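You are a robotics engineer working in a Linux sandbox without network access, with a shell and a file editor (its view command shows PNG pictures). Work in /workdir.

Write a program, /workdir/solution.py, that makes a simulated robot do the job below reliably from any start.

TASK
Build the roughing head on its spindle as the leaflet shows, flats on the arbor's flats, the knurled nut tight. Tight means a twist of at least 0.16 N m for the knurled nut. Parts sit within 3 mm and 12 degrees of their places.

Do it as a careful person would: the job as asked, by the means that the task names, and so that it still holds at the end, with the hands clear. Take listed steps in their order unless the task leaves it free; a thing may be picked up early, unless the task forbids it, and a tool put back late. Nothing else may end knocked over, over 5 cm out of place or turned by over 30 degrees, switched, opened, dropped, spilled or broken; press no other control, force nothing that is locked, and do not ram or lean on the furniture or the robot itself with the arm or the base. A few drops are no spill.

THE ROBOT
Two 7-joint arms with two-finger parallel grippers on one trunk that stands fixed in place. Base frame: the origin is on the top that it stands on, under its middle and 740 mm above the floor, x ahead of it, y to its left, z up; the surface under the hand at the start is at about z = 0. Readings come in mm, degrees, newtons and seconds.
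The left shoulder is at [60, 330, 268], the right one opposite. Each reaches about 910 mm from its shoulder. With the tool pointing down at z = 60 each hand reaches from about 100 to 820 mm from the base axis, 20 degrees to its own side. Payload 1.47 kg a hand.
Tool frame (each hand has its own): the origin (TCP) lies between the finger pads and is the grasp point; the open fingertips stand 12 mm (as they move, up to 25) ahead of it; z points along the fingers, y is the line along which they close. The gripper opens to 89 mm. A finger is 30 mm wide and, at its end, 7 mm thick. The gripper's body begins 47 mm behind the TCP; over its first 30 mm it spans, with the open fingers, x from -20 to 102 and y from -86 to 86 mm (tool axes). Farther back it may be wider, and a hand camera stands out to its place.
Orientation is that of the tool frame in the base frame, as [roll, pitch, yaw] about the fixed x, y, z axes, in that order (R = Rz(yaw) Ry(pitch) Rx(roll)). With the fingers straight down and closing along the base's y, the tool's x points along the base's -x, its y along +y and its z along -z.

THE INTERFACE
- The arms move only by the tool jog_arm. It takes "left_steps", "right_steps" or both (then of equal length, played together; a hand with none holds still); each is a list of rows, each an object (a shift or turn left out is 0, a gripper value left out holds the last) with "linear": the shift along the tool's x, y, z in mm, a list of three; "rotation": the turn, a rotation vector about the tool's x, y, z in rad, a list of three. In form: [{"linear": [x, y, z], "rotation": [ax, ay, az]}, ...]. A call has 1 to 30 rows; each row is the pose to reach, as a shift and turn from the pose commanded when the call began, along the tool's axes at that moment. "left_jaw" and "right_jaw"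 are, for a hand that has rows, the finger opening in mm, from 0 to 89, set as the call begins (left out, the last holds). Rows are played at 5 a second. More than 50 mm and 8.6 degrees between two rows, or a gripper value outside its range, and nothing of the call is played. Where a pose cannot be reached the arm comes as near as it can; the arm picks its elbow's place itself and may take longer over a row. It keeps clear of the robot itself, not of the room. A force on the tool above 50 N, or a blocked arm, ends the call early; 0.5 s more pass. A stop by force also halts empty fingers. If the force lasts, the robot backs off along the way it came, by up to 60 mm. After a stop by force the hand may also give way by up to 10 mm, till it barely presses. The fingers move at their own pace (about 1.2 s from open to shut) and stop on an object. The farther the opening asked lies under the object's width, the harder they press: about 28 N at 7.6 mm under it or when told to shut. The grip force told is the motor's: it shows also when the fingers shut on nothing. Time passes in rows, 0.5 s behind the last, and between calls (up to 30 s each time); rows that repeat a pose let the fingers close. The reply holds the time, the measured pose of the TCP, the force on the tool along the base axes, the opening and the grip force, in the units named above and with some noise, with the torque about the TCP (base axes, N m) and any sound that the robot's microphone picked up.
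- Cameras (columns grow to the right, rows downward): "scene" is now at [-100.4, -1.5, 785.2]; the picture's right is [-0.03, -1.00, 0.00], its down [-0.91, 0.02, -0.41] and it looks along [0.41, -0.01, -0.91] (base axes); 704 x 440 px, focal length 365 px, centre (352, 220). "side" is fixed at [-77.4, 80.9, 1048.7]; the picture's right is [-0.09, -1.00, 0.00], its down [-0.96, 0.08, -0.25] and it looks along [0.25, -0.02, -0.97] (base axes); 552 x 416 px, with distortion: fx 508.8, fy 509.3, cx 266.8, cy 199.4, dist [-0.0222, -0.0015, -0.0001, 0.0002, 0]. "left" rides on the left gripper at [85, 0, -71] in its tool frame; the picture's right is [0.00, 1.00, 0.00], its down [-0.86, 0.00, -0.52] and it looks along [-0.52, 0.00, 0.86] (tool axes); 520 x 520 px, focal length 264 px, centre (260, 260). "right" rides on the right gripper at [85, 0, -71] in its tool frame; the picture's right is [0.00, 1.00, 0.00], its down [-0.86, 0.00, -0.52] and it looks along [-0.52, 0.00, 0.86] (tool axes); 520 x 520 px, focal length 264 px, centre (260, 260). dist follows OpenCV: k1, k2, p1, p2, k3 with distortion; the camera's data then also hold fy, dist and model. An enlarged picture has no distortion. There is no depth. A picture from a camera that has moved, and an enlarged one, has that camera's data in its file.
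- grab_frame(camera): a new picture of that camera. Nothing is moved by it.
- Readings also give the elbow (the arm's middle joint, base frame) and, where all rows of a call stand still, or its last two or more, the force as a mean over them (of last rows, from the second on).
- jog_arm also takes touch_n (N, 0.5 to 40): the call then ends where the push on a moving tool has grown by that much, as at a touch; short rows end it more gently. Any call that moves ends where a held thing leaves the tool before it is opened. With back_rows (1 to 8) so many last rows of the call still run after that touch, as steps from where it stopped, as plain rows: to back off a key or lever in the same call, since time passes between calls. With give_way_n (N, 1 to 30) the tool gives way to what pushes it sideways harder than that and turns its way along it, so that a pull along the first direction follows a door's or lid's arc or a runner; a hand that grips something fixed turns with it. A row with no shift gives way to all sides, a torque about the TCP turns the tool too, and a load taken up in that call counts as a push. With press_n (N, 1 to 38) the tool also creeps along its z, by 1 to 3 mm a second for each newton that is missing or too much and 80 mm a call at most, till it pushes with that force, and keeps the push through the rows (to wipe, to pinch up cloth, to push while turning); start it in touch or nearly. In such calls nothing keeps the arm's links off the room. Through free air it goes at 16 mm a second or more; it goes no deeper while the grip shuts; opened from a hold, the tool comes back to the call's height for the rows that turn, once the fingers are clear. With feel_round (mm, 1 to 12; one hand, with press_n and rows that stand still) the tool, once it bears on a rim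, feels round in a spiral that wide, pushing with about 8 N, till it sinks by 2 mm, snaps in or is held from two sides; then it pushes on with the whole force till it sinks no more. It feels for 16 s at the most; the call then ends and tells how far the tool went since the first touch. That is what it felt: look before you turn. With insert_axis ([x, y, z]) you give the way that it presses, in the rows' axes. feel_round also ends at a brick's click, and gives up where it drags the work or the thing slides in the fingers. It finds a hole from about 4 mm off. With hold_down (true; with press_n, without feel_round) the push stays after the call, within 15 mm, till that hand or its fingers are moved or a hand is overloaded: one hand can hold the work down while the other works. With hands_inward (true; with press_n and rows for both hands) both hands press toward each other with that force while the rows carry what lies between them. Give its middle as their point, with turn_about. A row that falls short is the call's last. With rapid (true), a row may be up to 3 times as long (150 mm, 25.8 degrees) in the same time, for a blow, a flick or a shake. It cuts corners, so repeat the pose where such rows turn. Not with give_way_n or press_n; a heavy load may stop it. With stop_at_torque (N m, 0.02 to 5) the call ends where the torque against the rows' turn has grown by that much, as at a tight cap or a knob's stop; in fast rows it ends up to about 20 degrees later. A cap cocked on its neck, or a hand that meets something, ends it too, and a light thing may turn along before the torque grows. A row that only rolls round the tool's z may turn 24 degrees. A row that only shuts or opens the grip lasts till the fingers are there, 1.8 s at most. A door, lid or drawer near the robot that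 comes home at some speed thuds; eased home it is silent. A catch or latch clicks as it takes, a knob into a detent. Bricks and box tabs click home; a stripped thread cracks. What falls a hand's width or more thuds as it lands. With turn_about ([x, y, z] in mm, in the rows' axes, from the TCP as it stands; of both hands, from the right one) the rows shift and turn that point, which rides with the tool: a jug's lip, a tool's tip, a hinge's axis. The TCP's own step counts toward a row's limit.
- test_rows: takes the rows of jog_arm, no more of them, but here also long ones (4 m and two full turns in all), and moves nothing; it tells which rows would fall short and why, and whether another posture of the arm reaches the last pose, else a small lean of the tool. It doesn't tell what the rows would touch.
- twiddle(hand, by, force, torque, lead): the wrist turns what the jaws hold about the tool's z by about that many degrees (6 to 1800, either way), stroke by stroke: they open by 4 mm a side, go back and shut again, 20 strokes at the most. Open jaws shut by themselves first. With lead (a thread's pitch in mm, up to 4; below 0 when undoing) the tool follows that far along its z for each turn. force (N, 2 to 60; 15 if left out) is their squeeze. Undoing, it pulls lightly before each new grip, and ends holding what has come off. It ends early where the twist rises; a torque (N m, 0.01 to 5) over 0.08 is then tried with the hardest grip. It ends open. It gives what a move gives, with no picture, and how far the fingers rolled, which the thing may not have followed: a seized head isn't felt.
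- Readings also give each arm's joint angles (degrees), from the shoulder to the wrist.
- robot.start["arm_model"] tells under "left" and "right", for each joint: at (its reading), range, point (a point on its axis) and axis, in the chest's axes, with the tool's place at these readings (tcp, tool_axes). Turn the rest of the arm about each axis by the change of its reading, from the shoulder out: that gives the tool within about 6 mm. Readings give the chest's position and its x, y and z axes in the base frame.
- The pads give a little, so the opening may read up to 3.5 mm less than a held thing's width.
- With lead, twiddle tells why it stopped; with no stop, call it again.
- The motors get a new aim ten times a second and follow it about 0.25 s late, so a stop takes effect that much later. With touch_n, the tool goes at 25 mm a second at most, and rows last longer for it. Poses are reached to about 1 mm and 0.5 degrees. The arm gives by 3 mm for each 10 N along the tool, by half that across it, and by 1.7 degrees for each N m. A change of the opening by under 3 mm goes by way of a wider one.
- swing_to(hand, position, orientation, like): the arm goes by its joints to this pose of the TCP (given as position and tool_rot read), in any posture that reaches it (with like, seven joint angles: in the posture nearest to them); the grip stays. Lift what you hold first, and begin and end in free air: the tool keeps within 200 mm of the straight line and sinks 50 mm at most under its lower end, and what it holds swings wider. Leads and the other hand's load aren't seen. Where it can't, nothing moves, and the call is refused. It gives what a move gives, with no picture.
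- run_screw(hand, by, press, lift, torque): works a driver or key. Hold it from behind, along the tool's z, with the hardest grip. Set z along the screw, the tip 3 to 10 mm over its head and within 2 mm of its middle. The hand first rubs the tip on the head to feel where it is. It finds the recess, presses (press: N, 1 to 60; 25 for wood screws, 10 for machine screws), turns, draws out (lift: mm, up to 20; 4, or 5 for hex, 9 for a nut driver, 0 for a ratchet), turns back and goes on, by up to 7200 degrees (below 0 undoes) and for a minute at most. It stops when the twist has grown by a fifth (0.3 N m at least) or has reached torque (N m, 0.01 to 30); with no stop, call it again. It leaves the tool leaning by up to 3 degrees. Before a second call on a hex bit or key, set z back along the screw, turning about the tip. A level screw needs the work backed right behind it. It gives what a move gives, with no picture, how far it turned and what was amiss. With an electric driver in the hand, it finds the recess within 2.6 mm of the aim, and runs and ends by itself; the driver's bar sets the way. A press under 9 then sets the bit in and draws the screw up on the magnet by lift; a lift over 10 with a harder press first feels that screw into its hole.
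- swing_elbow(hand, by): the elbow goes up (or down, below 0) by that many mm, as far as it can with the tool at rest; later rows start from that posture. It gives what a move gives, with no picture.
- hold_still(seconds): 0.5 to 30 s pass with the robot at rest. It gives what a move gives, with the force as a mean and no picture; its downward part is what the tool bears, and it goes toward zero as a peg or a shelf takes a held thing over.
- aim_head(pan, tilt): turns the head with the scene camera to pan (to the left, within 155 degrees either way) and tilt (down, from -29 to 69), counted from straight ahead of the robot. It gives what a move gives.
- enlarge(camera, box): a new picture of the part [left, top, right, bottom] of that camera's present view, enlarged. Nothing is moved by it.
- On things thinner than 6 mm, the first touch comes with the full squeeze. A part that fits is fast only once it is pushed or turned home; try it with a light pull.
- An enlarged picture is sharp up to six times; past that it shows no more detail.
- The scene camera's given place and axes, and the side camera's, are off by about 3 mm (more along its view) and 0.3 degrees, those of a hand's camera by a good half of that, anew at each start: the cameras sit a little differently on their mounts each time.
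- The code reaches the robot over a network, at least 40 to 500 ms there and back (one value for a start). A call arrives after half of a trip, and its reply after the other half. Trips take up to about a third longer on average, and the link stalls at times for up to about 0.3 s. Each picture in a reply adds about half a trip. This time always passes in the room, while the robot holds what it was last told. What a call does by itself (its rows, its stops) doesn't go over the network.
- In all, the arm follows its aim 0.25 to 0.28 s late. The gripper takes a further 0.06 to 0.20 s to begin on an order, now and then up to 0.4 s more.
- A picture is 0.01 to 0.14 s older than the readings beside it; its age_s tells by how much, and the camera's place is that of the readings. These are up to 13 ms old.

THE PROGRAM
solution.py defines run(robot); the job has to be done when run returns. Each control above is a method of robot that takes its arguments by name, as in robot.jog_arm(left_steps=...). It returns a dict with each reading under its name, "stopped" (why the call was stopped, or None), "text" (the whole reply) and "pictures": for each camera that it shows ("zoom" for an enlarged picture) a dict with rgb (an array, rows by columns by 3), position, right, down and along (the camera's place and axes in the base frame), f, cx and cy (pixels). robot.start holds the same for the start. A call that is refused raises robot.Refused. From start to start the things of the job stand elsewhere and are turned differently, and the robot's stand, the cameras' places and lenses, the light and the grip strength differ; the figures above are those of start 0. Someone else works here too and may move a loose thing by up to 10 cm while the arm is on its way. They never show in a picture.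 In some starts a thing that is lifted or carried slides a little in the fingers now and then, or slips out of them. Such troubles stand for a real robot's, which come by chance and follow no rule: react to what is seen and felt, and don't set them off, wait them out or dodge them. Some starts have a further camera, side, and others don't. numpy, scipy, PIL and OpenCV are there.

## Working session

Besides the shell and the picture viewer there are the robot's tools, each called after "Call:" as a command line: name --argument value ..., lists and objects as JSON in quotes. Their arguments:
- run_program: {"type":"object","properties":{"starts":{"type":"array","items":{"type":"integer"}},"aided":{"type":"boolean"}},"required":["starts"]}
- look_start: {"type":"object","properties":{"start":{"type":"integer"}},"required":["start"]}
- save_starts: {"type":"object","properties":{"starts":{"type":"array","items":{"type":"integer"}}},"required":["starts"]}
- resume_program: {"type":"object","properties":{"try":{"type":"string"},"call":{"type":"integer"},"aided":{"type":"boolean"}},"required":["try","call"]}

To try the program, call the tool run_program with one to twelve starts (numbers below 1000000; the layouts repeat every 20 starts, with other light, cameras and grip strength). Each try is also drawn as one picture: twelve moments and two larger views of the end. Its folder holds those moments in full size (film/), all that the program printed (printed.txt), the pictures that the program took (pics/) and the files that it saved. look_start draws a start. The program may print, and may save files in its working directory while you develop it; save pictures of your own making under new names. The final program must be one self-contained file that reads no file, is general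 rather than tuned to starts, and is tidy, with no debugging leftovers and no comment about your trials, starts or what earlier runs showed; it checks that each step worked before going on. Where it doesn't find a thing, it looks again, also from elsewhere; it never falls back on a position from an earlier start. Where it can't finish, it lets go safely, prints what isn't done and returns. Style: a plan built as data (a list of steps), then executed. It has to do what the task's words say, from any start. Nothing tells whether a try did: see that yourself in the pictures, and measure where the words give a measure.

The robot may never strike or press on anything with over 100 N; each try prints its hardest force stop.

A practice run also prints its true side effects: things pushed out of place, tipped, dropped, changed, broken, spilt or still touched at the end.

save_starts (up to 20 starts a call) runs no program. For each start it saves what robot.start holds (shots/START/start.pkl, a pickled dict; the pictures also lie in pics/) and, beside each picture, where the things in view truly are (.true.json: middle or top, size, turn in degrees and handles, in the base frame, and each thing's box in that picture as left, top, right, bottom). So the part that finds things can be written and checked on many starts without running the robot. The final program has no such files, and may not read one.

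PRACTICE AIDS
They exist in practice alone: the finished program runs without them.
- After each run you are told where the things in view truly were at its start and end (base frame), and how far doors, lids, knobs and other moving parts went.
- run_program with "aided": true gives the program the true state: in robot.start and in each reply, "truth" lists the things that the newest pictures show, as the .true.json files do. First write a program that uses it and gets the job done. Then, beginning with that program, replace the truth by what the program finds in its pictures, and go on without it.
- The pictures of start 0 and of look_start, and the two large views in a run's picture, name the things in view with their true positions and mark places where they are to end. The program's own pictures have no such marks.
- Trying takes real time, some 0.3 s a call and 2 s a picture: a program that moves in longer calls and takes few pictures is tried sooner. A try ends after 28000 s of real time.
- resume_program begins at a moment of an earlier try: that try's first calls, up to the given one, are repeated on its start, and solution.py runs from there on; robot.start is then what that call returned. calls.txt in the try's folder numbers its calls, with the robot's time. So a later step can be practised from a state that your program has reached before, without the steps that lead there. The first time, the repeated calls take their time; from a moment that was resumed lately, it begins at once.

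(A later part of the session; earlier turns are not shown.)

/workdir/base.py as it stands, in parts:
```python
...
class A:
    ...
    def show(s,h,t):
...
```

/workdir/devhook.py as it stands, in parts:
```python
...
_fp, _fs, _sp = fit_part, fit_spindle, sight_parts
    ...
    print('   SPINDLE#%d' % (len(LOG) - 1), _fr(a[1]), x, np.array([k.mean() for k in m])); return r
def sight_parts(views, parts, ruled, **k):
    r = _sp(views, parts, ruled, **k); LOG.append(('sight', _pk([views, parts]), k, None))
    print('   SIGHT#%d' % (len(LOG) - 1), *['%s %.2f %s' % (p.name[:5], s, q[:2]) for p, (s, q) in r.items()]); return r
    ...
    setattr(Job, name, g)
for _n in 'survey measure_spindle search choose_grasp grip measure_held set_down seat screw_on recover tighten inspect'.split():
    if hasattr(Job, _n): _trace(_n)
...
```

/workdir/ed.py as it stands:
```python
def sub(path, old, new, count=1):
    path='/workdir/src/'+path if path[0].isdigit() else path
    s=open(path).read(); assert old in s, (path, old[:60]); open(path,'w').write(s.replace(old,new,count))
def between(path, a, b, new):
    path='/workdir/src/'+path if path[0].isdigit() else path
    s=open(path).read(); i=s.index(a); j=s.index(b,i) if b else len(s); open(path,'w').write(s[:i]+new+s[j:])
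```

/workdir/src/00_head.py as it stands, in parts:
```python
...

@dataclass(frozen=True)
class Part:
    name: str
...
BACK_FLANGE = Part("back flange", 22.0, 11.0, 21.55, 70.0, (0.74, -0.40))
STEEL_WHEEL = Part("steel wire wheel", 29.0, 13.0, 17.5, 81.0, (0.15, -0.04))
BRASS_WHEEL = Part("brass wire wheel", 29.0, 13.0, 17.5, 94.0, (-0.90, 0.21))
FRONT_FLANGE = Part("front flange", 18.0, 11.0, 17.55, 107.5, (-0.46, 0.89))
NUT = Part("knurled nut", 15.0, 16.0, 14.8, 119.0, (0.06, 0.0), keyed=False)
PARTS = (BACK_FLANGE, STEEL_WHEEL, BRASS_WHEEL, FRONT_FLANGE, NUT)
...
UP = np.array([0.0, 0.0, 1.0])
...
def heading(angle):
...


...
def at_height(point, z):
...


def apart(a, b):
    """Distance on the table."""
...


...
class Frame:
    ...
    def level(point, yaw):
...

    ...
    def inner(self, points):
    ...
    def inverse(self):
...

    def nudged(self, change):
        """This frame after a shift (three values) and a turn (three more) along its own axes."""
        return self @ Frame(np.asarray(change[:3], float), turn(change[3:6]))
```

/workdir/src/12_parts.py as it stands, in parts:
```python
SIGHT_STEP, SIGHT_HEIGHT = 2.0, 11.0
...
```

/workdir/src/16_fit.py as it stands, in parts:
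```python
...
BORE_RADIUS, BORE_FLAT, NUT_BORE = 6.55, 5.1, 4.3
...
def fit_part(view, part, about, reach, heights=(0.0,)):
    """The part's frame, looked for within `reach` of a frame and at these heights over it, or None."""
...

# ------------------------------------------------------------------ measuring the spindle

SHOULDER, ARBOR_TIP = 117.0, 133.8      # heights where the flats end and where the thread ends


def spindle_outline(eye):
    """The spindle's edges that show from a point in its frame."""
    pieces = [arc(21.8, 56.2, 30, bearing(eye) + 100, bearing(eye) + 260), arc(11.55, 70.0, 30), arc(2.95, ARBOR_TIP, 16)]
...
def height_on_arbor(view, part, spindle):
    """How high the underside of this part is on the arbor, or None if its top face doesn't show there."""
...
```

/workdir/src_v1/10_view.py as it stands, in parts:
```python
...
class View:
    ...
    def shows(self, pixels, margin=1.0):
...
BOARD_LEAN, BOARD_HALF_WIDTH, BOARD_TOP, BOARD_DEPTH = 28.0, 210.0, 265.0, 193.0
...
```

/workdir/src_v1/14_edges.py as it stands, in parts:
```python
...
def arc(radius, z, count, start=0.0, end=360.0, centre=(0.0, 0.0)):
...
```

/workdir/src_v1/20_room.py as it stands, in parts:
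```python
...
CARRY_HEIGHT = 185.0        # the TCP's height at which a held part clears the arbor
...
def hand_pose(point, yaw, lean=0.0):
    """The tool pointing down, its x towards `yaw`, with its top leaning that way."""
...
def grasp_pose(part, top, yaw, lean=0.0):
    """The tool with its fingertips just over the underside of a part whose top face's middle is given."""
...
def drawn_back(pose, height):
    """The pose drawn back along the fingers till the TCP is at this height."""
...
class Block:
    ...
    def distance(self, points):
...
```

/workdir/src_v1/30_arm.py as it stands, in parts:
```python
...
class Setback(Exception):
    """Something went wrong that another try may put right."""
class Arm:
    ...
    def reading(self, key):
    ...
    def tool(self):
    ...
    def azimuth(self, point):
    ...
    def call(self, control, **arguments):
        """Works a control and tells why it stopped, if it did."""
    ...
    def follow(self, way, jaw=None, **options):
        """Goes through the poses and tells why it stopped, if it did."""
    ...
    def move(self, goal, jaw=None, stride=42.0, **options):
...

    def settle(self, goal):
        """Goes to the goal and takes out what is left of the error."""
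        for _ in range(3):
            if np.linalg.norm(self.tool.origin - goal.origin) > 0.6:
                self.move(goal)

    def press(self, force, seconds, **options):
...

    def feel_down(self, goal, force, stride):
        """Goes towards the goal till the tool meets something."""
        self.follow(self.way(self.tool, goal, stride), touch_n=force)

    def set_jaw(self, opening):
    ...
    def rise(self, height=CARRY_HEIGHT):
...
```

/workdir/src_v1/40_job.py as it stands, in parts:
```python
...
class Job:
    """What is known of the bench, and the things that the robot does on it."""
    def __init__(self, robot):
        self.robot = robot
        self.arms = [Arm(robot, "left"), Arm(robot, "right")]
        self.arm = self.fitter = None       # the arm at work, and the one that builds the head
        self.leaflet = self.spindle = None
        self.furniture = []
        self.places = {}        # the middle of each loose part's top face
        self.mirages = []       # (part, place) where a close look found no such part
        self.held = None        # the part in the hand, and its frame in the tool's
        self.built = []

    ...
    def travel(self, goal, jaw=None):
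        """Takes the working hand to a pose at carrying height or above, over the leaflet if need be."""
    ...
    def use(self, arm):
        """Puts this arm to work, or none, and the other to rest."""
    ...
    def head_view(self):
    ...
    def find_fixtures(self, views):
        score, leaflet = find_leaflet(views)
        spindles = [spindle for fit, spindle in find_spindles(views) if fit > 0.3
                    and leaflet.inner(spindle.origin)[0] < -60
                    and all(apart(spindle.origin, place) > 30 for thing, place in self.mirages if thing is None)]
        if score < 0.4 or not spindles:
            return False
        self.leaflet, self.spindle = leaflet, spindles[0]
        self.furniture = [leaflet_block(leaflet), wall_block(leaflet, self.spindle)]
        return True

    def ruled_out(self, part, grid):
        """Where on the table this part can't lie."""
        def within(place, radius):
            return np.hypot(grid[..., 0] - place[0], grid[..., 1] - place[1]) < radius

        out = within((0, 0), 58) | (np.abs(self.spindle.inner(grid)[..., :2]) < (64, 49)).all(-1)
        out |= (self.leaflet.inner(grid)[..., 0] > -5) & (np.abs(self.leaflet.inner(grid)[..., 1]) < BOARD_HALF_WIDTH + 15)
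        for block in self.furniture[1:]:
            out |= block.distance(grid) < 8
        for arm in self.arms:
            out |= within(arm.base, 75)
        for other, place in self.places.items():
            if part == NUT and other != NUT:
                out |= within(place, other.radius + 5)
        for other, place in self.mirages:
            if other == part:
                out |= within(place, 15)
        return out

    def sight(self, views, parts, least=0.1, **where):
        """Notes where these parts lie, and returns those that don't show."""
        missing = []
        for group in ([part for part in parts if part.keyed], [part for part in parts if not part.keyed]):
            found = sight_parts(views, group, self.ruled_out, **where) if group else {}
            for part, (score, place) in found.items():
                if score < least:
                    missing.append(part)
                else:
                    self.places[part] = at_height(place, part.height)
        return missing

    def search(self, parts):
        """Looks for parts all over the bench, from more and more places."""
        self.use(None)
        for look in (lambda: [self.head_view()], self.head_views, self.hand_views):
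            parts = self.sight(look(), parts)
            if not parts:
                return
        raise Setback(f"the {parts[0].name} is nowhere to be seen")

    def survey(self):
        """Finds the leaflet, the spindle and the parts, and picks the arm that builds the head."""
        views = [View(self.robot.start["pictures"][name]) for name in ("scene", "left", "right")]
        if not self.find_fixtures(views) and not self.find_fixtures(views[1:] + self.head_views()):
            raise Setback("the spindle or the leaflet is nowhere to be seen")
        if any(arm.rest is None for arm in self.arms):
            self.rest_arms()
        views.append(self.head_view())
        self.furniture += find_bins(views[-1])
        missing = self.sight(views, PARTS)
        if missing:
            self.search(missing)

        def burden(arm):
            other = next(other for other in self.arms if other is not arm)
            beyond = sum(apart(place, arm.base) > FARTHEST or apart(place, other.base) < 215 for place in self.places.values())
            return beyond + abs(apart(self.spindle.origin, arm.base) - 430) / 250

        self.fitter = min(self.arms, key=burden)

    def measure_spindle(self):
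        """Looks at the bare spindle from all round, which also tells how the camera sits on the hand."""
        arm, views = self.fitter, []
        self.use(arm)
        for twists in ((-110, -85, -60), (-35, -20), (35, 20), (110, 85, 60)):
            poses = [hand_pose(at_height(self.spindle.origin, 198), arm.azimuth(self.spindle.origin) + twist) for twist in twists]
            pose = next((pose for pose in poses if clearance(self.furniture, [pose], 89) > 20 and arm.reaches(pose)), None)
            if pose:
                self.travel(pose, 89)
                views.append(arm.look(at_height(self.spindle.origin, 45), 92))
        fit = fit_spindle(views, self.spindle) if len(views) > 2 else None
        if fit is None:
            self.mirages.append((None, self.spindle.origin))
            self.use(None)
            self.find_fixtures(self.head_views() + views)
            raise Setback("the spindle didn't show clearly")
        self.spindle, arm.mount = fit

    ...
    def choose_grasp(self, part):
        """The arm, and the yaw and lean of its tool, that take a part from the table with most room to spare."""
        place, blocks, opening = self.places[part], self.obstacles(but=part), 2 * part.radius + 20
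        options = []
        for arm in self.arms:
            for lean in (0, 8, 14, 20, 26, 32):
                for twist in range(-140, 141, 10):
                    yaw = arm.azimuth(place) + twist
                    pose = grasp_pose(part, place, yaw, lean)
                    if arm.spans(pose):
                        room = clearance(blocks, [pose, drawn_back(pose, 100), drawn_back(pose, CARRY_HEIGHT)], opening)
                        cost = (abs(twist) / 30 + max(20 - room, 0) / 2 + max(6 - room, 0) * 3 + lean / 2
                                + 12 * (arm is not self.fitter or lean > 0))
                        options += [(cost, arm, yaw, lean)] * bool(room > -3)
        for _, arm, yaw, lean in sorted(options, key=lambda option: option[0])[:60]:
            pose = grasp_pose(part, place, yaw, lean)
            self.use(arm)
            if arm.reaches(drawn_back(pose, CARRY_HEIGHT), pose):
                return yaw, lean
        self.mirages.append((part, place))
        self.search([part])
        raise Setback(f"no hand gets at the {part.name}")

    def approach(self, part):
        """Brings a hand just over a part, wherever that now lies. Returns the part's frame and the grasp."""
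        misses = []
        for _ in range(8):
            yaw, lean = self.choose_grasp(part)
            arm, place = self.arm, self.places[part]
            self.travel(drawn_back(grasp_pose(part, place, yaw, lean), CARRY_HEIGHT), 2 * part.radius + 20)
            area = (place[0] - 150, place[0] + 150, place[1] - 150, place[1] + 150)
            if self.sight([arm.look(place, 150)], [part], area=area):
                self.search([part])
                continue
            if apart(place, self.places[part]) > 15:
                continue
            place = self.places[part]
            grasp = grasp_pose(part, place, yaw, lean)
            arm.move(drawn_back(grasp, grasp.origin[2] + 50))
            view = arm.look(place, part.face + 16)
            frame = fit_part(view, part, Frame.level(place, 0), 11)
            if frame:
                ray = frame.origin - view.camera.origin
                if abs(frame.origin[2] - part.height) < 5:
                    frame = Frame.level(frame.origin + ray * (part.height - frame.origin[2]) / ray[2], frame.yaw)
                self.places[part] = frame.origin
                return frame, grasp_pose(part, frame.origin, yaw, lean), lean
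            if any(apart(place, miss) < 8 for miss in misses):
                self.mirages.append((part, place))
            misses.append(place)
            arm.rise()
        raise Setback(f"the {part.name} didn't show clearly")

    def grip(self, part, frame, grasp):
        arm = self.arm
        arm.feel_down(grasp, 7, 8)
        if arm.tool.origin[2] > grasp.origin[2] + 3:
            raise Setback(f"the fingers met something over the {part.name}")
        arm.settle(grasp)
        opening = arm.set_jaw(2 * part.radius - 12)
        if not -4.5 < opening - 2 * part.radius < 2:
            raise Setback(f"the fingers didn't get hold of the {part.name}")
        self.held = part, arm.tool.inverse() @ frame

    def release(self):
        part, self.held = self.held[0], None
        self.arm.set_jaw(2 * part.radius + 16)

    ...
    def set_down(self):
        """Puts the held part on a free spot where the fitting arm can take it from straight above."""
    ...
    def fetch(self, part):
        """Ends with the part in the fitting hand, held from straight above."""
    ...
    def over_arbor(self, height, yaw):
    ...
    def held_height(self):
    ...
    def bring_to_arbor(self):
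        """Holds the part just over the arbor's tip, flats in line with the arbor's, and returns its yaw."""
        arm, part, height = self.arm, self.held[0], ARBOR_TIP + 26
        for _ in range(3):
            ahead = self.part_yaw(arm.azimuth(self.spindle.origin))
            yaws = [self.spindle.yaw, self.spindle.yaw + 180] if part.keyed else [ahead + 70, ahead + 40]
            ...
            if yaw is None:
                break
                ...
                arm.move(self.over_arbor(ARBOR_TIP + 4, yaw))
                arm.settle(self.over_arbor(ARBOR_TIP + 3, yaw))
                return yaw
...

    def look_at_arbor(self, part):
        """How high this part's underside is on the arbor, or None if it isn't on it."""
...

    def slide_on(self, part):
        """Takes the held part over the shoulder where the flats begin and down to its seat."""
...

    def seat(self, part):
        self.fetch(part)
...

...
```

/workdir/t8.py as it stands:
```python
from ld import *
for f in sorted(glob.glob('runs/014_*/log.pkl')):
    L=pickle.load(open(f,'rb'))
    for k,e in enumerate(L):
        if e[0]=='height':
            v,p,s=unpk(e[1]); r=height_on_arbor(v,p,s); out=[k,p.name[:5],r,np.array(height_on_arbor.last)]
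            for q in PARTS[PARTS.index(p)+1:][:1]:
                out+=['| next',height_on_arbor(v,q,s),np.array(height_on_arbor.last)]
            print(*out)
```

```bash
cd /workdir; python - <<'E'
from ed import *
between('16_fit.py','    rims = [arc(part.face, part.height, 60','    face = arc(part.face - 3','''    radii = [part.face] if part.keyed else [part.face, NUT_BORE]
    rims = [np.concatenate([arc(radius, part.height, 60, towards - 155, towards + 155, middle) for radius in radii])
            for middle in spindle.origin + np.linspace(-0.8, 0.8, 5)[:, None] * heading(towards + 90)]
''')
E
python t8.py | grep knurl
python - <<'E'
from ed import *
J='40_job.py'
sub(J,'''        self.mirages = []       # (part, place) where a close look found no such part
''','''        self.misses = []        # (part, place) where a close look found no such part
        self.false_spindles = []
        self.bad_grasps = []
''')
sub(J,'''all(apart(spindle.origin, place) > 30 for thing, place in self.mirages if thing is None)]''','''all(apart(spindle.origin, place) > 30 for place in self.false_spindles)]''')
sub(J,'self.mirages.append((None, self.spindle.origin))','self.false_spindles.append(self.spindle.origin)')
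between(J,'    def ruled_out','    def survey','''    def ruled_out(self, part, grid):
        """Where on the table this part can't lie, or has twice been looked for in vain."""
        out = within(grid, (0, 0), 58) | (np.abs(self.spindle.inner(grid)[..., :2]) < (64, 49)).all(-1)
        out |= (self.leaflet.inner(grid)[..., 0] > -5) & (np.abs(self.leaflet.inner(grid)[..., 1]) < BOARD_HALF_WIDTH + 15)
        for block in self.furniture[1:]:
            out |= block.distance(grid) < 8
        for arm in self.arms:
            out |= within(grid, arm.base, 75)
        for other, place in self.places.items():
            if part == NUT and other != NUT:
                out |= within(grid, place, other.radius + 5)
        return out | (sum(within(grid, place, 15) for other, place in self.misses if other == part) > 1)

    def hidden(self, view, grid):
        """Where the head hides the table from a camera."""
        eye, out = view.camera.origin, False
        for part in self.built:
            scale = (eye[2] - SIGHT_HEIGHT) / (eye[2] - part.seat - part.height / 2)
            out = out | within(grid, eye + scale * (self.spindle.origin - eye), scale * part.radius)
        return np.broadcast_to(out, grid.shape[:2])

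    def sight(self, views, parts, **where):
        """Notes where these parts lie, and where others clearly lie now. Returns those that don't show."""
        missing, loose = [], [part for part in PARTS if part in parts or part in self.places]
        for group in ([part for part in loose if part.keyed], [part for part in loose if not part.keyed]):
            found = sight_parts(views, group, self.ruled_out, self.hidden, **where) if group else {}
            for part, (score, place) in found.items():
                if score > (0.1 if part in parts else 0.75):
                    self.places[part] = at_height(place, part.height)
                elif part in parts:
                    missing.append(part)
        return missing

    def sight_near(self, part, place):
        """Looks for a part round about a place under the working hand, and tells whether it shows."""
        area = (place[0] - 150, place[0] + 150, place[1] - 150, place[1] + 150)
        return not self.sight([self.arm.look(place, 150)], [part], area=area)

    def forget(self, part):
        self.misses.append((part, self.places.pop(part)))

    def search(self, parts):
        """Looks for parts all over the bench, from more and more places."""
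        self.use(None)
        for look in (lambda: [self.head_view()], self.head_views, self.hand_views):
            parts = self.sight(look(), parts)
            if not parts:
                return
        self.misses.clear()
        raise Setback(f"the {parts[0].name} is nowhere to be seen")

''')
sub('00_head.py','''@dataclass
class Frame:''','''def within(points, place, radius):
    return np.hypot(points[..., 0] - place[0], points[..., 1] - place[1]) < radius


@dataclass
class Frame:''')
sub(J,'''                                + 12 * (arm is not self.fitter or lean > 0))
''','''                                + 12 * (arm is not self.fitter or lean > 0)
                                + 7 * sum(pose.resembles(bad, 6, 25) for bad in self.bad_grasps))
''')
sub('00_head.py','''    def nudged(self, change):''','''    def resembles(self, other, distance, angle):
        turned = np.degrees(Rotation.from_matrix(self.axes.T @ other.axes).magnitude())
        return np.linalg.norm(self.origin - other.origin) < distance and turned < angle

    def nudged(self, change):''')
sub(J,'''        self.mirages.append((part, place))
        self.search([part])
        raise Setback(f"no hand''','''        self.forget(part)
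        raise Setback(f"no hand''')
between(J,'    def approach','    def release','''    def approach(self, part):
        """Brings a hand just over a part, wherever that now lies. Returns the part's frame, the grasp and its lean."""
        for _ in range(8):
            if part not in self.places:
                self.search([part])
            yaw, lean = self.choose_grasp(part)
            arm, place = self.arm, self.places[part]
            self.travel(drawn_back(grasp_pose(part, place, yaw, lean), CARRY_HEIGHT), 2 * part.radius + 20)
            if not self.sight_near(part, place):
                self.forget(part)
            elif apart(place, self.places[part]) < 15:
                place = self.places[part]
                grasp = grasp_pose(part, place, yaw, lean)
                arm.move(drawn_back(grasp, grasp.origin[2] + 50))
                frame = fit_lying_part(arm.look(place, part.face + 16), part, place)
                if frame:
                    self.places[part] = frame.origin
                    return frame, grasp_pose(part, frame.origin, yaw, lean), lean
                self.bad_grasps.append(grasp)
                arm.rise()
                self.forget(part)
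                self.sight_near(part, place)
        raise Setback(f"the {part.name} didn't show clearly")

    def grip(self, part, frame, grasp):
        arm = self.arm
        self.bad_grasps.append(grasp)
        if not arm.feel_down(grasp, 7, 8) and arm.tool.origin[2] > grasp.origin[2] + 3:
            arm.feel_down(grasp, 7, 4)
        if arm.tool.origin[2] > grasp.origin[2] + 3.5:
            raise Setback(f"the fingers didn't get down round the {part.name}")
        arm.settle(grasp, 1.2)
        if not -4.5 < arm.set_jaw(2 * part.radius - 12) - 2 * part.radius < 2:
            raise Setback(f"the fingers didn't get hold of the {part.name}")
        self.bad_grasps.pop()
        self.places.pop(part, None)
        self.held = part, arm.tool.inverse() @ frame

''')
sub('16_fit.py','''

# ------------------------------------------------------------------ measuring the spindle''','''

def fit_lying_part(view, part, place):
    """The frame of a part that lies about here on the table, or None."""
    frame = fit_part(view, part, Frame.level(place, 0), 11)
    if frame and abs(frame.origin[2] - part.height) < 5:
        ray = frame.origin - view.camera.origin
        return Frame.level(frame.origin + ray * (part.height - frame.origin[2]) / ray[2], frame.yaw)
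    return frame


# ------------------------------------------------------------------ measuring the spindle''')
between(J,'    def look_at_arbor','    def slide_on','''    def over_spindle(self, twist, height=CARRY_HEIGHT):
        return hand_pose(self.spindle.origin + UP * height, self.fitter.azimuth(self.spindle.origin) + twist)

    def look_at_arbor(self, part):
        """How high this part's underside is on the arbor, or None if it shows there from neither of two sides."""
        self.use(self.fitter)
        arm, middle = self.arm, self.spindle.origin
        arm.rise()
        twist = arm.twist(arm.tool) if apart(arm.tool.origin, middle) < 10 else 0.0
        for pose in (self.over_spindle(twist), self.over_spindle(twist - np.copysign(50, twist))):
            if not arm.tool.resembles(pose, 10, 5):
                self.travel(pose, 2 * part.radius + 16)
            height = height_on_arbor(arm.look(middle + UP * (part.seat + part.height + ARBOR_TIP) / 2, 48), part, self.spindle)
            if height is not None:
                return height
        return None

    def lift_off(self, part, height):
        """Takes a part that hangs on the arbor off it again."""
        arm, top = self.arm, self.spindle.origin + UP * (height + part.height)
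        grasp = grasp_pose(part, top, arm.azimuth(top))
        self.travel(drawn_back(grasp, max(CARRY_HEIGHT, grasp.origin[2] + 25)), 2 * part.radius + 20)
        self.grip(part, Frame.level(top, self.spindle.yaw), grasp)
        if arm.feel_down(self.over_arbor(ARBOR_TIP + 6, self.spindle.yaw), 15, 4):
            self.release()
            raise Setback(f"the {part.name} sticks on the arbor")

''')
between(J,'    def seat(self',None,'''    def start_nut(self, part):
        """Sets the held nut on the thread and turns it in a little."""
        arm, yaw = self.arm, self.bring_to_arbor()
        arm.feel_down(self.over_arbor(part.seat, yaw), 5, 2)
        arm.press(5, 1)
        if self.held_height() > THREAD_START + 3:
            arm.press(8, 0.6, feel_round=3)
        if self.held_height() > THREAD_START + 3:
            raise Setback("the nut doesn't go over the arbor's tip")
        arm.follow([self.over_arbor(self.held_height(), yaw - turned) for turned in range(7, 141, 7)], press_n=5)
        self.release()

    def put_on(self, part):
        """Puts a part on the arbor: a flange or wheel down on its seat, the nut on the start of its thread."""
        work, highest = (self.slide_on, part.seat + 2.5) if part.keyed else (self.start_nut, THREAD_START + 2.5)
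        height = None if part in self.places else self.look_at_arbor(part)
        if height is None or height > highest:
            if height is None:
                self.fetch(part)
            else:
                self.lift_off(part, height)
            work(part)
            height = self.look_at_arbor(part)
        if height is None or height > highest:
            raise Setback(f"the {part.name} isn't in its place on the arbor")
        self.built.append(part)

    def tighten(self, part):
        """Runs the nut down and tightens it, and checks that it bears on the flange."""
        arm, tight = self.fitter, False
        for _ in range(7):
            height = self.look_at_arbor(part)
            if height is None:
                raise Setback("the nut doesn't show on the arbor")
            if tight and height < part.seat + 2:
                return
            grasp = grasp_pose(part, self.spindle.origin + UP * (height + part.height), self.over_spindle(45).yaw)
            arm.move(drawn_back(grasp, CARRY_HEIGHT), 2 * part.radius + 16)
            arm.feel_down(grasp, 7, 8)
            arm.settle(grasp, 0.8)
            stopped = arm.call("twiddle", hand=arm.name, by=1800, force=15, torque=NUT_TORQUE, lead=THREAD_PITCH)
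            tight = "rose to the torque" in (stopped or "")
        raise Setback("the nut doesn't come tight on the flange")

    def withdraw(self):
        self.use(None)

    # ---- setbacks

    def recover(self):
        """Frees the working hand and lifts it; a part that it still holds is put down on the table."""
        arm = self.arm
        if arm is None:
            return
        if self.held and arm.reading("opening") > 2 * self.held[0].radius - 6:
            arm.rise()
            self.set_down()
        elif self.held:
            part, self.held = self.held[0], None
            arm.rise()
            arm.set_jaw(89)
            self.sight_near(part, at_height(arm.tool.origin, 0))
        elif arm.tool.origin[2] < CARRY_HEIGHT - 5:
            arm.set_jaw(min(arm.reading("opening") + 12, 89))
            arm.rise()

    def attempt(self, action, *arguments):
        """Does something, and tells whether it worked."""
        try:
            action(self, *arguments)
        except (Setback, self.robot.Refused) as setback:
            print(f"Setback: {setback}")
            return False
        return True
''')
open('src/50_run.py','w').write('''

# ------------------------------------------------------------------ the plan

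PLAN = [
    ("find the spindle and the parts", Job.survey),
    ("measure the spindle", Job.measure_spindle),
    ("seat the back flange", Job.put_on, BACK_FLANGE),
    ("seat the steel wire wheel", Job.put_on, STEEL_WHEEL),
    ("seat the brass wire wheel", Job.put_on, BRASS_WHEEL),
    ("seat the front flange", Job.put_on, FRONT_FLANGE),
    ("start the knurled nut", Job.put_on, NUT),
    ("tighten the knurled nut", Job.tighten, NUT),
    ("take the hands clear", Job.withdraw),
]
ATTEMPTS = 6


def run(robot):
    job = Job(robot)
    for number, (_, *work) in enumerate(PLAN):
        for _ in range(ATTEMPTS):
            if job.attempt(*work):
                break
            any(job.attempt(Job.recover) for _ in range(3))
        else:
            job.attempt(Job.withdraw)
            print("Not done: " + "; ".join(step[0] for step in PLAN[number:]))
            return
    print("The roughing head is built and its nut is tight.")
''')
sub('16_fit.py','''SHOULDER, ARBOR_TIP = 117.0, 133.8      # heights where the flats end and where the thread ends
''','''SHOULDER, ARBOR_TIP = 117.0, 133.8      # heights where the flats end and where the thread ends
THREAD_START = 126.5                    # the nut's underside where its thread takes
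THREAD_PITCH = 1.25
NUT_TORQUE = 0.28                       # N m, with a margin over the 0.16 that counts as tight
''')
A='30_arm.py'
sub(A,'''    def settle(self, goal):''','''    def settle(self, goal, tolerance):''')
sub(A,'goal.origin) > 0.6:','goal.origin) > tolerance:')
sub(A,'''        """Goes towards the goal till the tool meets something."""
        self.follow(''','''        """Goes towards the goal till the tool meets something, and tells whether it stopped short."""
        return self.follow(''')
sub(J,'arm.settle(self.over_arbor(ARBOR_TIP + 3, yaw))','arm.settle(self.over_arbor(ARBOR_TIP + 3, yaw), 0.7)')
sub('/workdir/devhook.py','def sight_parts(views, parts, ruled, **k):\n    r = _sp(views, parts, ruled, **k)','def sight_parts(views, parts, *a, **k):\n    r = _sp(views, parts, *a, **k)')
sub('/workdir/devhook.py','seat screw_on recover tighten inspect','put_on lift_off recover tighten')
E
sed -i 's/feel_down/feel_along/g' src/*.py; ./build.sh
```

```text
29 knurl 126.5 [126.5    0.71   0.26]
30 knurl 122.25 [122.25   0.82   0.13]
31 knurl 119.25 [119.25   0.72   0.16]
32 knurl 119.5 [119.5    0.64   0.14]
33 knurl 119.25 [119.25   0.69   0.17]
1251 solution.py
```

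Call:
run_program --starts '[1,2,3,4]'

```text
start 1: the program ran to its end; ended at 430 s after 234 calls; force stops 0; side effects: none; picture: runs/015_start1/film.png
truly, at the start (base frame, mm): back flange middle [88.0, -201.0, 6.0], turned 109.0 degrees; steel wire wheel middle [336.0, -212.0, 7.0], turned -30.0 degrees; brass wire wheel middle [179.0, 22.0, 7.0], turned -161.0 degrees; front flange middle [237.0, -293.0, 6.0], turned -162.0 degrees; knurled nut middle [144.0, -125.0, 8.0], turned -66.0 degrees; leaflet middle [522.0, -48.0, 133.0], turned -88.0 degrees; parts bin middle [550.0, -600.0, 35.0], turned -87.0 degrees
truly, at the end (base frame, mm): back flange middle [240.0, -150.0, 76.0], turned 87.0 degrees; steel wire wheel middle [240.0, -149.0, 88.0], turned 90.0 degrees; brass wire wheel middle [240.0, -149.0, 101.0], turned -90.0 degrees; front flange middle [240.0, -150.0, 113.0], turned 94.0 degrees; knurled nut middle [240.0, -150.0, 130.0], turned 42.0 degrees; leaflet middle [522.0, -48.0, 133.0], turned -88.0 degrees
o45.9 right hand out of reach, approached as far as the arm can: row 1 (row 1: the arm would meet the robot's body; short by 3.0 mm and 7.0 degrees)
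Setback: the right hand didn't get to its place: the arm fell short
> recover
   HEIGHT#49 knurled nut 122.0 [122.     0.7    0.15]
  423.5 r n13 jaw=46 [239.3 -149.3 185. ] tw127 e[-0.3 0.1 0. ] F[0 0 0] T-0.01 o45.9 right hand out of reach, approached as far as the arm can: row 1 (row 1: the arm would meet the robot's body; short by 0.0 mm and 7.0 degrees)
  424.4 r n13 touch=7 [239.3 -149.3 185. ] tw127 e[-0.3 0.1 34.9] JOINTS [-34.5, -92.1, 53.4, 153.5, 57.3, 106.8, 175.3] F[0 -1 0] T-0.05 o45.9 right hand out of reach, approached as far as the arm can: row 1 (row 1: the arm would meet the robot's body; short by 3.0 mm and 7.0 degrees)
  425.4 r n13 [239.3 -149.3 185. ] tw127 e[-0.3 0.1 34.9] JOINTS [-34.5, -92.1, 53.4, 153.5, 57.3, 106.8, 175.3] F[0 0 0] T0.01 o45.9 right hand out of reach, approached as far as the arm can: row 1 (row 1: the arm would meet the robot's body; short by 3.0 mm and 7.0 degrees)
Setback: the right hand didn't get to its place: the arm fell short
> recover
   HEIGHT#50 knurled nut 122.0 [122.     0.7    0.15]
  426.9 r n13 jaw=46 [239.3 -149.3 185. ] tw127 e[-0.3 0.1 0. ] F[1 0 0] T0.00 o45.9 right hand out of reach, approached as far as the arm can: row 1 (row 1: the arm would meet the robot's body; short by 0.0 mm and 7.0 degrees)
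  427.9 r n13 touch=7 [239.3 -149.3 185. ] tw127 e[-0.3 0.1 34.9] JOINTS [-34.5, -92.1, 53.4, 153.5, 57.3, 106.8, 175.3] F[0 0 1] T0.02 o45.9 right hand out of reach, approached as far as the arm can: row 1 (row 1: the arm would meet the robot's body; short by 3.0 mm and 7.0 degrees)
  428.9 r n13 [239.3 -149.3 185. ] tw127 e[-0.3 0.1 34.9] JOINTS [-34.5, -92.1, 53.4, 153.5, 57.3, 106.8, 175.3] F[-1 0 0] T0.00 o45.9 right hand out of reach, approached as far as the arm can: row 1 (row 1: the arm would meet the robot's body; short by 3.0 mm and 7.0 degrees)
Setback: the right hand didn't get to its place: the arm fell short
> recover
  429.9 r n24 [239.3 -149.3 185. ] tw127 e[-24.6 262.8 -212.6] JOINTS [-34.5, -92.1, 53.4, 153.5, 57.3, 106.8, 175.3] F[0 0 0] T-0.04 o45.9 right hand out of reach, approached as far as the arm can: row 1 (row 1: the arm would meet the robot's body; short by 17.0 mm and 6.0 degrees)
Setback: the right hand didn't get to its place: the arm fell short
Not done: tighten the knurled nut; take the hands clear
cpu 44.750990513

start 2: the program ran to its end; ended at 288 s after 148 calls; force stops 0; side effects: none; picture: runs/015_start2/film.png
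truly, at the start (base frame, mm): back flange middle [373.0, -53.0, 6.0], turned -94.0 degrees; steel wire wheel middle [342.0, -282.0, 7.0], turned -32.0 degrees; brass wire wheel middle [164.0, -134.0, 7.0], turned 104.0 degrees; front flange middle [283.0, -492.0, 6.0], turned -8.0 degrees; knurled nut middle [386.0, -464.0, 8.0], turned -155.0 degrees; leaflet middle [570.0, -42.0, 133.0], turned -86.0 degrees; parts bin middle [600.0, -600.0, 35.0], turned -87.0 degrees
truly, at the end (base frame, mm): back flange middle [290.0, -150.0, 76.0], turned -92.0 degrees; steel wire wheel middle [290.0, -150.0, 88.0], turned -92.0 degrees; brass wire wheel middle [290.0, -150.0, 101.0], turned 89.0 degrees; front flange middle [290.0, -150.0, 113.0], turned 89.0 degrees; knurled nut middle [290.0, -150.0, 130.0], turned 126.0 degrees; leaflet middle [570.0, -42.0, 133.0], turned -86.0 degrees
o46.1 right hand out of reach, approached as far as the arm can: row 1 (row 1: the arm would meet the robot's body; short by 2.0 mm and 7.0 degrees)
Setback: the right hand didn't get to its place: the arm fell short
> recover
   HEIGHT#32 knurled nut 122.25 [122.25   0.72   0.15]
  282.7 r n14 jaw=46 [290.2 -150.6 184.6] tw132 e[0.1 -0.1 -0.4] F[0 0 0] T0.00 o46.1 right hand out of reach, approached as far as the arm can: row 1 (row 1: the arm would meet the robot's body; short by 0.0 mm and 7.0 degrees)
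  283.5 r n14 touch=7 [290.2 -150.6 184.6] tw132 e[0.1 -0.1 34.2] JOINTS [-41.6, -80.1, 57.8, 148.4, 57.4, 97.5, 175.4] F[1 0 0] T-0.01 o46.1 right hand out of reach, approached as far as the arm can: row 1 (row 1: the arm would meet the robot's body; short by 3.0 mm and 7.0 degrees)
  284.4 r n14 [290.2 -150.6 184.6] tw132 e[0.1 -0.1 34.2] JOINTS [-41.6, -80.1, 57.8, 148.4, 57.4, 97.5, 175.4] F[-1 0 0] T-0.02 o46.1 right hand out of reach, approached as far as the arm can: row 1 (row 1: the arm would meet the robot's body; short by 3.0 mm and 7.0 degrees)
Setback: the right hand didn't get to its place: the arm fell short
> recover
   HEIGHT#33 knurled nut 122.25 [122.25   0.72   0.16]
  285.4 r n14 jaw=46 [290.2 -150.6 184.6] tw132 e[0.1 -0.1 -0.4] F[-1 -1 0] T0.00 o46.1 right hand out of reach, approached as far as the arm can: row 1 (row 1: the arm would meet the robot's body; short by 0.0 mm and 7.0 degrees)
  286.2 r n14 touch=7 [290.2 -150.6 184.6] tw132 e[0.1 -0.1 34.2] JOINTS [-41.6, -80.1, 57.8, 148.4, 57.4, 97.5, 175.4] F[1 0 0] T0.01 o46.1 right hand out of reach, approached as far as the arm can: row 1 (row 1: the arm would meet the robot's body; short by 3.0 mm and 7.0 degrees)
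  287.0 r n14 [290.2 -150.6 184.6] tw132 e[0.1 -0.1 34.2] JOINTS [-41.6, -80.1, 57.8, 148.4, 57.4, 97.5, 175.4] F[0 0 0] T-0.06 o46.1 right hand out of reach, approached as far as the arm can: row 1 (row 1: the arm would meet the robot's body; short by 3.0 mm and 7.0 degrees)
Setback: the right hand didn't get to its place: the arm fell short
> recover
  287.8 r n24 [290.1 -150.9 186. ] tw131 e[29. 268.6 -222.5] JOINTS [-42.1, -80.8, 57.7, 148.2, 57.6, 98.3, 175.5] F[-1 -1 0] T0.00 o46.1 right hand out of reach, approached as far as the arm can: row 1 (row 1: the arm would meet the robot's body; short by 18.0 mm and 7.0 degrees)
Setback: the right hand didn't get to its place: the arm fell short
Not done: tighten the knurled nut; take the hands clear
cpu 29.806293109

start 3: the program ran to its end; ended at 445 s after 202 calls; force stops 0; side effects: none; picture: runs/015_start3/film.png
truly, at the start (base frame, mm): back flange middle [177.0, -43.0, 6.0], turned 96.0 degrees; steel wire wheel middle [183.0, -317.0, 7.0], turned 165.0 degrees; brass wire wheel middle [306.0, -275.0, 7.0], turned 12.0 degrees; front flange middle [222.0, -194.0, 6.0], turned -11.0 degrees; knurled nut middle [421.0, -320.0, 8.0], turned -33.0 degrees; leaflet middle [531.0, 5.0, 133.0], turned -106.0 degrees; parts bin middle [600.0, -550.0, 35.0], turned -87.0 degrees
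truly, at the end (base frame, mm): back flange middle [290.0, -100.0, 76.0], turned 86.0 degrees; steel wire wheel middle [290.0, -100.0, 88.0], turned -89.0 degrees; brass wire wheel middle [290.0, -100.0, 101.0], turned 91.0 degrees; front flange middle [290.0, -100.0, 113.0], turned 85.0 degrees; knurled nut middle [290.0, -100.0, 127.0], turned 81.0 degrees
.6
  277.6 r n4 [291.1 -100. 186.7] tw70 e[0.6 -0.5 -0.9] F[0 0 -1] T-0.01 o29.6
   FIT#34 knurled nut [ 291.52 -100.64  175.36] yaw 113.2 tilt [ 0.33 -0.29] met 0.94 1.00 sup 1.52 
   held [-1.09  0.19 11.72] was [-0.38 -0.41 11.8 ] dyaw 0.1 tilt [0.08 0.58]
  279.0 r n1 [289.3 -98.2 165.8] tw70 e[-0.3 1. 0.3] F[0 0 0] T0.04 o29.6
  279.9 r n1 [290.2 -100. 164.9] tw70 e[0.6 -0.8 0.4] F[0 0 0] T-0.02 o29.6
  280.7 r n1 [288.9 -98. 164.6] tw69 e[-0.7 1.2 0.1] F[0 -1 -1] T0.00 o29.6
  281.6 r n1 [289.8 -99.7 164.2] tw70 e[0.2 -0.5 -0.3] F[0 0 -1] T-0.01 o29.6
  283.9 r n9 touch=5 [289.8 -100.1 153.6] tw70 e[0.2 -0.9 6.9] F[0 1 0] T-0.03 o29.3 STOP 8: TOUCH
  285.5 r n5 press=5 [289.9 -100.1 153.5] tw70 e[0.1 0. -0.1] F[-2 -1 5] T-0.02 o29.3
  290.2 r n20 press=5 [291.1 -100.2 152.2] tw-70 e[-0.4 -0. -1.3] F[-3 -2 6] T-0.03 o27.4
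  292.4 r n3 jaw=46 [291. -100.3 152.2] tw-70 e[-0.1 -0.1 0. ] F[0 0 0] T0.01 o46.1
  293.3 r n1 [290.9 -100.2 182.8] tw-70 e[-0.3 -0.1 -2.2] F[1 -2 0] T0.01 o46.1
   HEIGHT#35 knurled nut 126.25 [126.25   0.73   0.25]
   HEIGHT#36 knurled nut 126.25 [126.25   0.72   0.25]
  298.2 r n18 jaw=46 [290.9 -99.1 185.8] tw45 e[0.5 0.9 0.8] F[0 -1 0] T-0.02 o46.1
  300.1 r n4 touch=7 [289.8 -100.6 153.2] tw45 e[-0.6 -0.6 -1.2] F[0 -1 0] T0.00 o46.1
  301.0 r n1 [290.5 -100.1 155.7] tw45 e[0.1 -0.1 1.3] F[0 0 0] T0.00 o46.1
  301.9 r n1 [290.4 -99.8 153.9] tw45 e[0. 0.2 -0.5] F[0 0 0] T0.01 o46.1
  367.6 r twidd n0 by=1800 force=15 torqu=0.28 lead=1.25 [290.2 -99.6 149.8] tw-146 F[1 0 0] T-0.06 o45.0 fingers rolled: 1090.0 strokes: 7
  368.5 r n1 [289.6 -100.3 184.5] tw-146 e[-0.8 -0.6 -0.5] F[0 0 -1] T-0.01 o45.0
   HEIGHT#37 knurled nut 122.5 [122.5    0.75   0.17]
  374.3 r n24 jaw=46 [290.6 -99.6 184.9] tw8 e[0.4 0.5 -0. ] F[0 0 0] T0.01 o45.9
  376.1 r n6 jaw=46 [291. -100.1 185.4] tw45 e[0.6 -0.1 0.4] F[0 0 0] T0.04 o45.9
  378.2 r n5 touch=7 [290. -99.1 150.5] tw45 e[-0.4 0.9 -0.1] F[0 0 0] T-0.04 o45.9
  379.0 r n1 [290.8 -99.9 150.4] tw45 e[0.4 0.1 -0.2] F[0 0 1] T-0.01 o45.9
  440.4 r twidd n0 by=1800 force=15 torqu=0.28 lead=1.25 [289.9 -100.3 147.1] tw-123 F[0 0 0] T0.00 o44.0 the twist at the wrist rose to the torque asked for fingers rolled: 933.0 strokes: 7
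  441.3 r n1 [290.2 -100.7 185.5] tw-123 e[0.5 0.1 0.5] F[-1 0 1] T0.02 o44.0
   HEIGHT#38 knurled nut 119.25 [119.25   0.74   0.22]
  444.8 r n13 [212.5 -512.9 499.3] tw0 e[-1.7 1. -0.7] F[0 0 1] T0.01 o44.0
The roughing head is built and its nut is tight.
cpu 39.908204866

start 4: the program ran to its end; ended at 332 s after 283 calls; force stops 0; side effects: none; picture: runs/015_start4/film.png
truly, at the start (base frame, mm): back flange middle [149.0, -177.0, 6.0], turned -2.0 degrees; steel wire wheel middle [53.0, -113.0, 7.0], turned -15.0 degrees; brass wire wheel middle [320.0, 131.0, 7.0], turned -160.0 degrees; front flange middle [363.0, -278.0, 6.0], turned 69.0 degrees; knurled nut middle [230.0, -375.0, 8.0], turned -95.0 degrees; leaflet middle [550.0, -117.0, 133.0], turned -90.0 degrees; parts bin middle [550.0, -550.0, 35.0], turned -87.0 degrees
truly, at the end (base frame, mm): back flange middle [240.0, -100.0, 76.0], turned -92.0 degrees; steel wire wheel middle [240.0, -100.0, 88.0], turned -91.0 degrees; brass wire wheel middle [240.0, -99.0, 101.0], turned -90.0 degrees; front flange middle [240.0, -101.0, 113.0], turned 87.0 degrees; knurled nut middle [230.0, -375.0, 8.0], turned -95.0 degrees
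 n1 [214.2 514.3 500.2] tw0 e[-0.3 0.3 0.2] F[0 0 0] T-0.01 o74.0
xr99/20 xr79/26   301.1 r n1 [214.8 -513.8 500.3] tw0 e[0.3 -0. 0.3] F[-1 0 0] T0.04 o45.7
xl-60/20 xl-30/14   302.3 l n1 [213.9 514.5 500.4] tw-0 e[-0.6 0.5 0.4] F[0 -1 0] T-0.02 o74.0
xr99/26 xr79/32    grasp right yaw 213 lean 32 [-70. -30.  16.]
Setback: row 6 steps farther than a row can; nothing moved
> recover
xr89/20   306.2 r n1 [213.8 -513.6 500.3] tw0 e[-0.7 0.2 0.3] F[0 0 0] T-0.01 o45.7
xl-50/20   307.2 l n1 [214.9 513.2 499.2] tw0 e[0.4 -0.8 -0.8] F[0 0 0] T0.01 o74.0
xr89/26    grasp right yaw 203 lean 32 [-70. -30.  16.]
Setback: row 6 steps farther than a row can; nothing moved
> recover
xr89/20   310.1 r n1 [215.1 -514.1 500.3] tw-0 e[0.6 -0.3 0.3] F[1 0 1] T-0.03 o45.7
xl-50/20   311.1 l n1 [213.9 514.1 500.4] tw0 e[-0.6 0.1 0.4] F[-1 1 1] T0.00 o74.0
xr89/26    grasp right yaw 203 lean 32 [-70. -30.  16.]
Setback: row 6 steps farther than a row can; nothing moved
> recover
xr89/20   314.1 r n1 [214.9 -513.5 499.8] tw0 e[0.4 0.3 -0.2] F[0 0 0] T0.01 o45.7
xl-50/20   315.2 l n1 [215.1 514.3 500.4] tw-0 e[0.6 0.3 0.4] F[0 1 0] T-0.02 o74.0
xr89/26 xr89/32   316.4 r n1 [214. -513.6 499.9] tw-0 e[-0.5 0.2 -0.1] F[1 0 -1] T0.01 o45.7
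xl-49/26 xl-40/14 xl-40/20 xl-50/14 xl-49/32   318.0 l n1 [214.2 514.2 499. ] tw0 e[-0.3 0.2 -1. ] F[0 0 0] T0.00 o74.0
xr90/14 xr80/14   319.2 r n1 [214. -513.6 499.8] tw-0 e[-0.5 0.2 -0.2] F[0 0 0] T0.05 o45.7
xl-40/26   320.3 l n1 [213.6 513.2 500.2] tw-0 e[-0.9 -0.8 0.2] F[0 0 -1] T0.03 o74.0
xr100/14 xr79/20   321.5 r n1 [215.1 -513.4 499.8] tw-0 e[0.6 0.4 -0.2] F[0 0 0] T-0.02 o45.7
xl-39/32 xl-60/14   322.7 l n1 [214.9 514.5 500.1] tw0 e[0.4 0.5 0.1] F[-1 0 -1] T0.01 o74.0
xr99/20 xr79/26   323.9 r n1 [214.7 -514.6 500.6] tw-0 e[0.2 -0.8 0.6] F[0 0 1] T0.01 o45.7
xl-60/20 xl-30/14   325.1 l n1 [214.5 514.3 500.2] tw0 e[0. 0.3 0.2] F[-1 0 0] T0.02 o74.0
xr99/26 xr79/32    grasp right yaw 213 lean 32 [-70. -30.  16.]
Setback: row 6 steps farther than a row can; nothing moved
> recover
xr89/20   329.0 r n1 [214.3 -513.6 499.2] tw0 e[-0.2 0.2 -0.8] F[0 0 0] T-0.01 o45.7
xl-50/20   330.1 l n1 [214.4 513.4 499.8] tw-0 e[-0.1 -0.6 -0.2] F[0 1 1] T0.02 o74.0
xr89/26    grasp right yaw 203 lean 32 [-70. -30.  16.]
Setback: row 6 steps farther than a row can; nothing moved
> recover
  331.4 r n1 [214.2 -513.4 500.3] tw-0 e[-0.3 0.4 0.3] F[0 0 0] T0.01 o45.7
Not done: start the knurled nut; tighten the knurled nut; take the hands clear
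cpu 54.84536991
```

```bash
cd /workdir; cat > brief.sh <<'E'
#!/bin/bash
grep -v '^  *[0-9.]* [lr] n[0-9]* \(jaw=[0-9]* \)\?\[[^J]*o[0-9.]*$' runs/$1/printed.txt | sed 's/\(x[lr]-\?[0-9]*\/[0-9]* \)\{6,\}/xxxx /' | cut -c1-${2:-190}
E
chmod +x brief.sh; ./brief.sh 015_start4 | grep -v 'touch=\|press=\|held \|grip \|^x' | head -70
```

```text
  14.9 l swing n0 [213.8 514.3 499.9] tw0 F[-1 0 0] T-0.04 o88.7
  18.6 r swing n0 [214.4 -513.7 499.9] tw-0 F[0 0 -1] T0.01 o88.6
   SIGHT#0 back  2.10 [ 152. -176.] steel 2.13 [  58. -112.] brass 3.16 [324. 132.] front 2.74 [ 364. -276.]
   SIGHT#1 knurl 0.82 [590. 126.]
   SPINDLE#2 [ 244. -100.    0.] yaw 90.0 tilt [0. 0.] [ 240.2  -100.46   90.1    -0.24    1.73    2.07    0.17    0.03   -0.02] [0.96 0.95 0.97 0.96]
  if not r: print('x%s%.0f/%.0f' % (self.name[0], self.twist(p[-1]), np.degrees(np.arccos(-p[-1].axes[2, 2]))), end=' ')
   SIGHT#3 back  1.07 [ 152. -178.] steel 1.03 [  54. -114.] brass 0.00 [  52. -116.] front 0.00 [  2. -70.]
   SIGHT#4 knurl 0.32 [ 84. -98.]
   FIT#5 back flange [ 148.33 -178.48   11.6 ] yaw -2.2 tilt [0.05 0.34] met 1.00 1.00 sup 1.76 
> set_down
   grasp right yaw 71 lean 0 [195.03  64.83  11.  ]
   SIGHT#6 back  1.07 [197.03  64.83] steel 0.02 [57.03 18.83] brass 0.95 [319.03 128.83] front 0.00 [319.03 128.83]
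   SIGHT#7 knurl 0.18 [211.03 -33.17]
   FIT#8 back flange [196.34  64.54  12.46] yaw 114.6 tilt [-0.36 -0.25] met 0.98 1.00 sup 1.63 
Setback: the fingers didn't get hold of the back flange
> recover
  102.5 r n3 jaw=43.9 [196.5 64. 24.7] tw0 e[0. -0.1 -0.1] F[0 0 -1] T-0.01 o44.2
   grasp right yaw 41 lean 0 [196.04  63.69  11.  ]
   SIGHT#9 back  1.09 [200.04 133.69] steel 0.02 [58.04  5.69] brass 0.00 [58.04  3.69] front 0.00 [308.04 113.69]
   SIGHT#10 knurl 0.27 [172.04 -86.31]
   grasp right yaw 73 lean 0 [200.04 133.69  11.  ]
   SIGHT#11 back  1.08 [200.04 135.69] steel 0.12 [52.04 27.69] brass 1.00 [320.04 129.69] front 0.01 [310.04 143.69]
   SIGHT#12 knurl 0.33 [72.04 53.69]
   FIT#13 back flange [199.81 134.09  12.73] yaw 109.4 tilt [-0.44 -0.25] met 0.98 1.00 sup 1.68 
   FIT#14 back flange [ 241.47 -102.12  170.4 ] yaw 91.1 tilt [0.07 0.53] met 0.94 0.97 sup 1.54 
   HEIGHT#15 back flange 70.25 [70.25  0.78  0.41]
Setback: the left hand didn't get to its place: the arm fell short
> recover
   SIGHT#16 steel 1.06 [  54. -116.] brass 0.00 [  58. -114.] front 0.00 [  58. -112.]
   SIGHT#17 knurl 0.09 [190. -82.]
   FIT#18 steel wire wheel [  52.02 -114.46   13.73] yaw 166.7 tilt [ 0.24 -0.03] met 0.92 0.88 sup 1.47 
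> set_down
   grasp right yaw 41 lean 0 [196.95  63.16  13.  ]
   SIGHT#19 steel 1.07 [198.95  63.16] brass 0.00 [198.95  65.16] front 0.00 [308.95 111.16]
   SIGHT#20 knurl 0.14 [208.95 -34.84]
   FIT#21 steel wire wheel [197.23  62.6   14.1 ] yaw 144.0 tilt [-0.32  0.45] met 1.00 0.94 sup 1.71 
   FIT#22 steel wire wheel [ 239.38 -102.5   174.1 ] yaw 90.2 tilt [-0.25  0.59] met 0.96 1.00 sup 1.51 
   HEIGHT#23 steel wire wheel 80.75 [80.75  0.62  0.29]
   grasp right yaw 61 lean 0 [320.04 129.69  13.  ]
   SIGHT#24 brass 1.05 [318.04 131.69] front 0.01 [320.04 125.69]
   SIGHT#25 knurl 0.06 [448.04  75.69]
   FIT#26 brass wire wheel [320.18 130.71  13.42] yaw 20.9 tilt [-0.16  0.6 ] met 0.96 0.75 sup 1.66 
   FIT#27 brass wire wheel [238.61 -98.23 174.49] yaw 89.4 tilt [-0.34  0.04] met 0.98 0.84 sup 1.48 
   HEIGHT#28 brass wire wheel 94.25 [94.25  0.63  0.17]
   grasp right yaw 10 lean 0 [ 364. -276.   11.]
   SIGHT#29 front 1.07 [ 364. -278.]
   SIGHT#30 knurl 0.32 [ 234. -210.]
   FIT#31 front flange [ 363.65 -278.45   12.58] yaw 69.8 tilt [-0.52  0.7 ] met 0.96 1.00 sup 1.72 
   FIT#32 front flange [241.17 -97.98 171.03] yaw 91.8 tilt [-0.01  0.53] met 0.92 0.97 sup 1.48 
   HEIGHT#33 front flange 107.25 [107.25   0.74   0.32]
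Setback: no hand gets at the knurled nut
> recover
   HEIGHT#34 knurled nut None [132.     0.11   0.03]
   HEIGHT#35 knurled nut None [134.75   0.04   0.  ]
> search 
   SIGHT#36 knurl 0.20 [-70. -30.]
Setback: row 6 steps farther than a row can; nothing moved
> recover
Setback: row 6 steps farther than a row can; nothing moved
> recover
Setback: row 6 steps farther than a row can; nothing moved
> recover
Setback: row 6 steps farther than a row can; nothing moved
> recover
Setback: row 6 steps farther than a row can; nothing moved
> recover
Not done: start the knurled nut; tighten the knurled nut; take the hands clear
cpu 54.84536991
```

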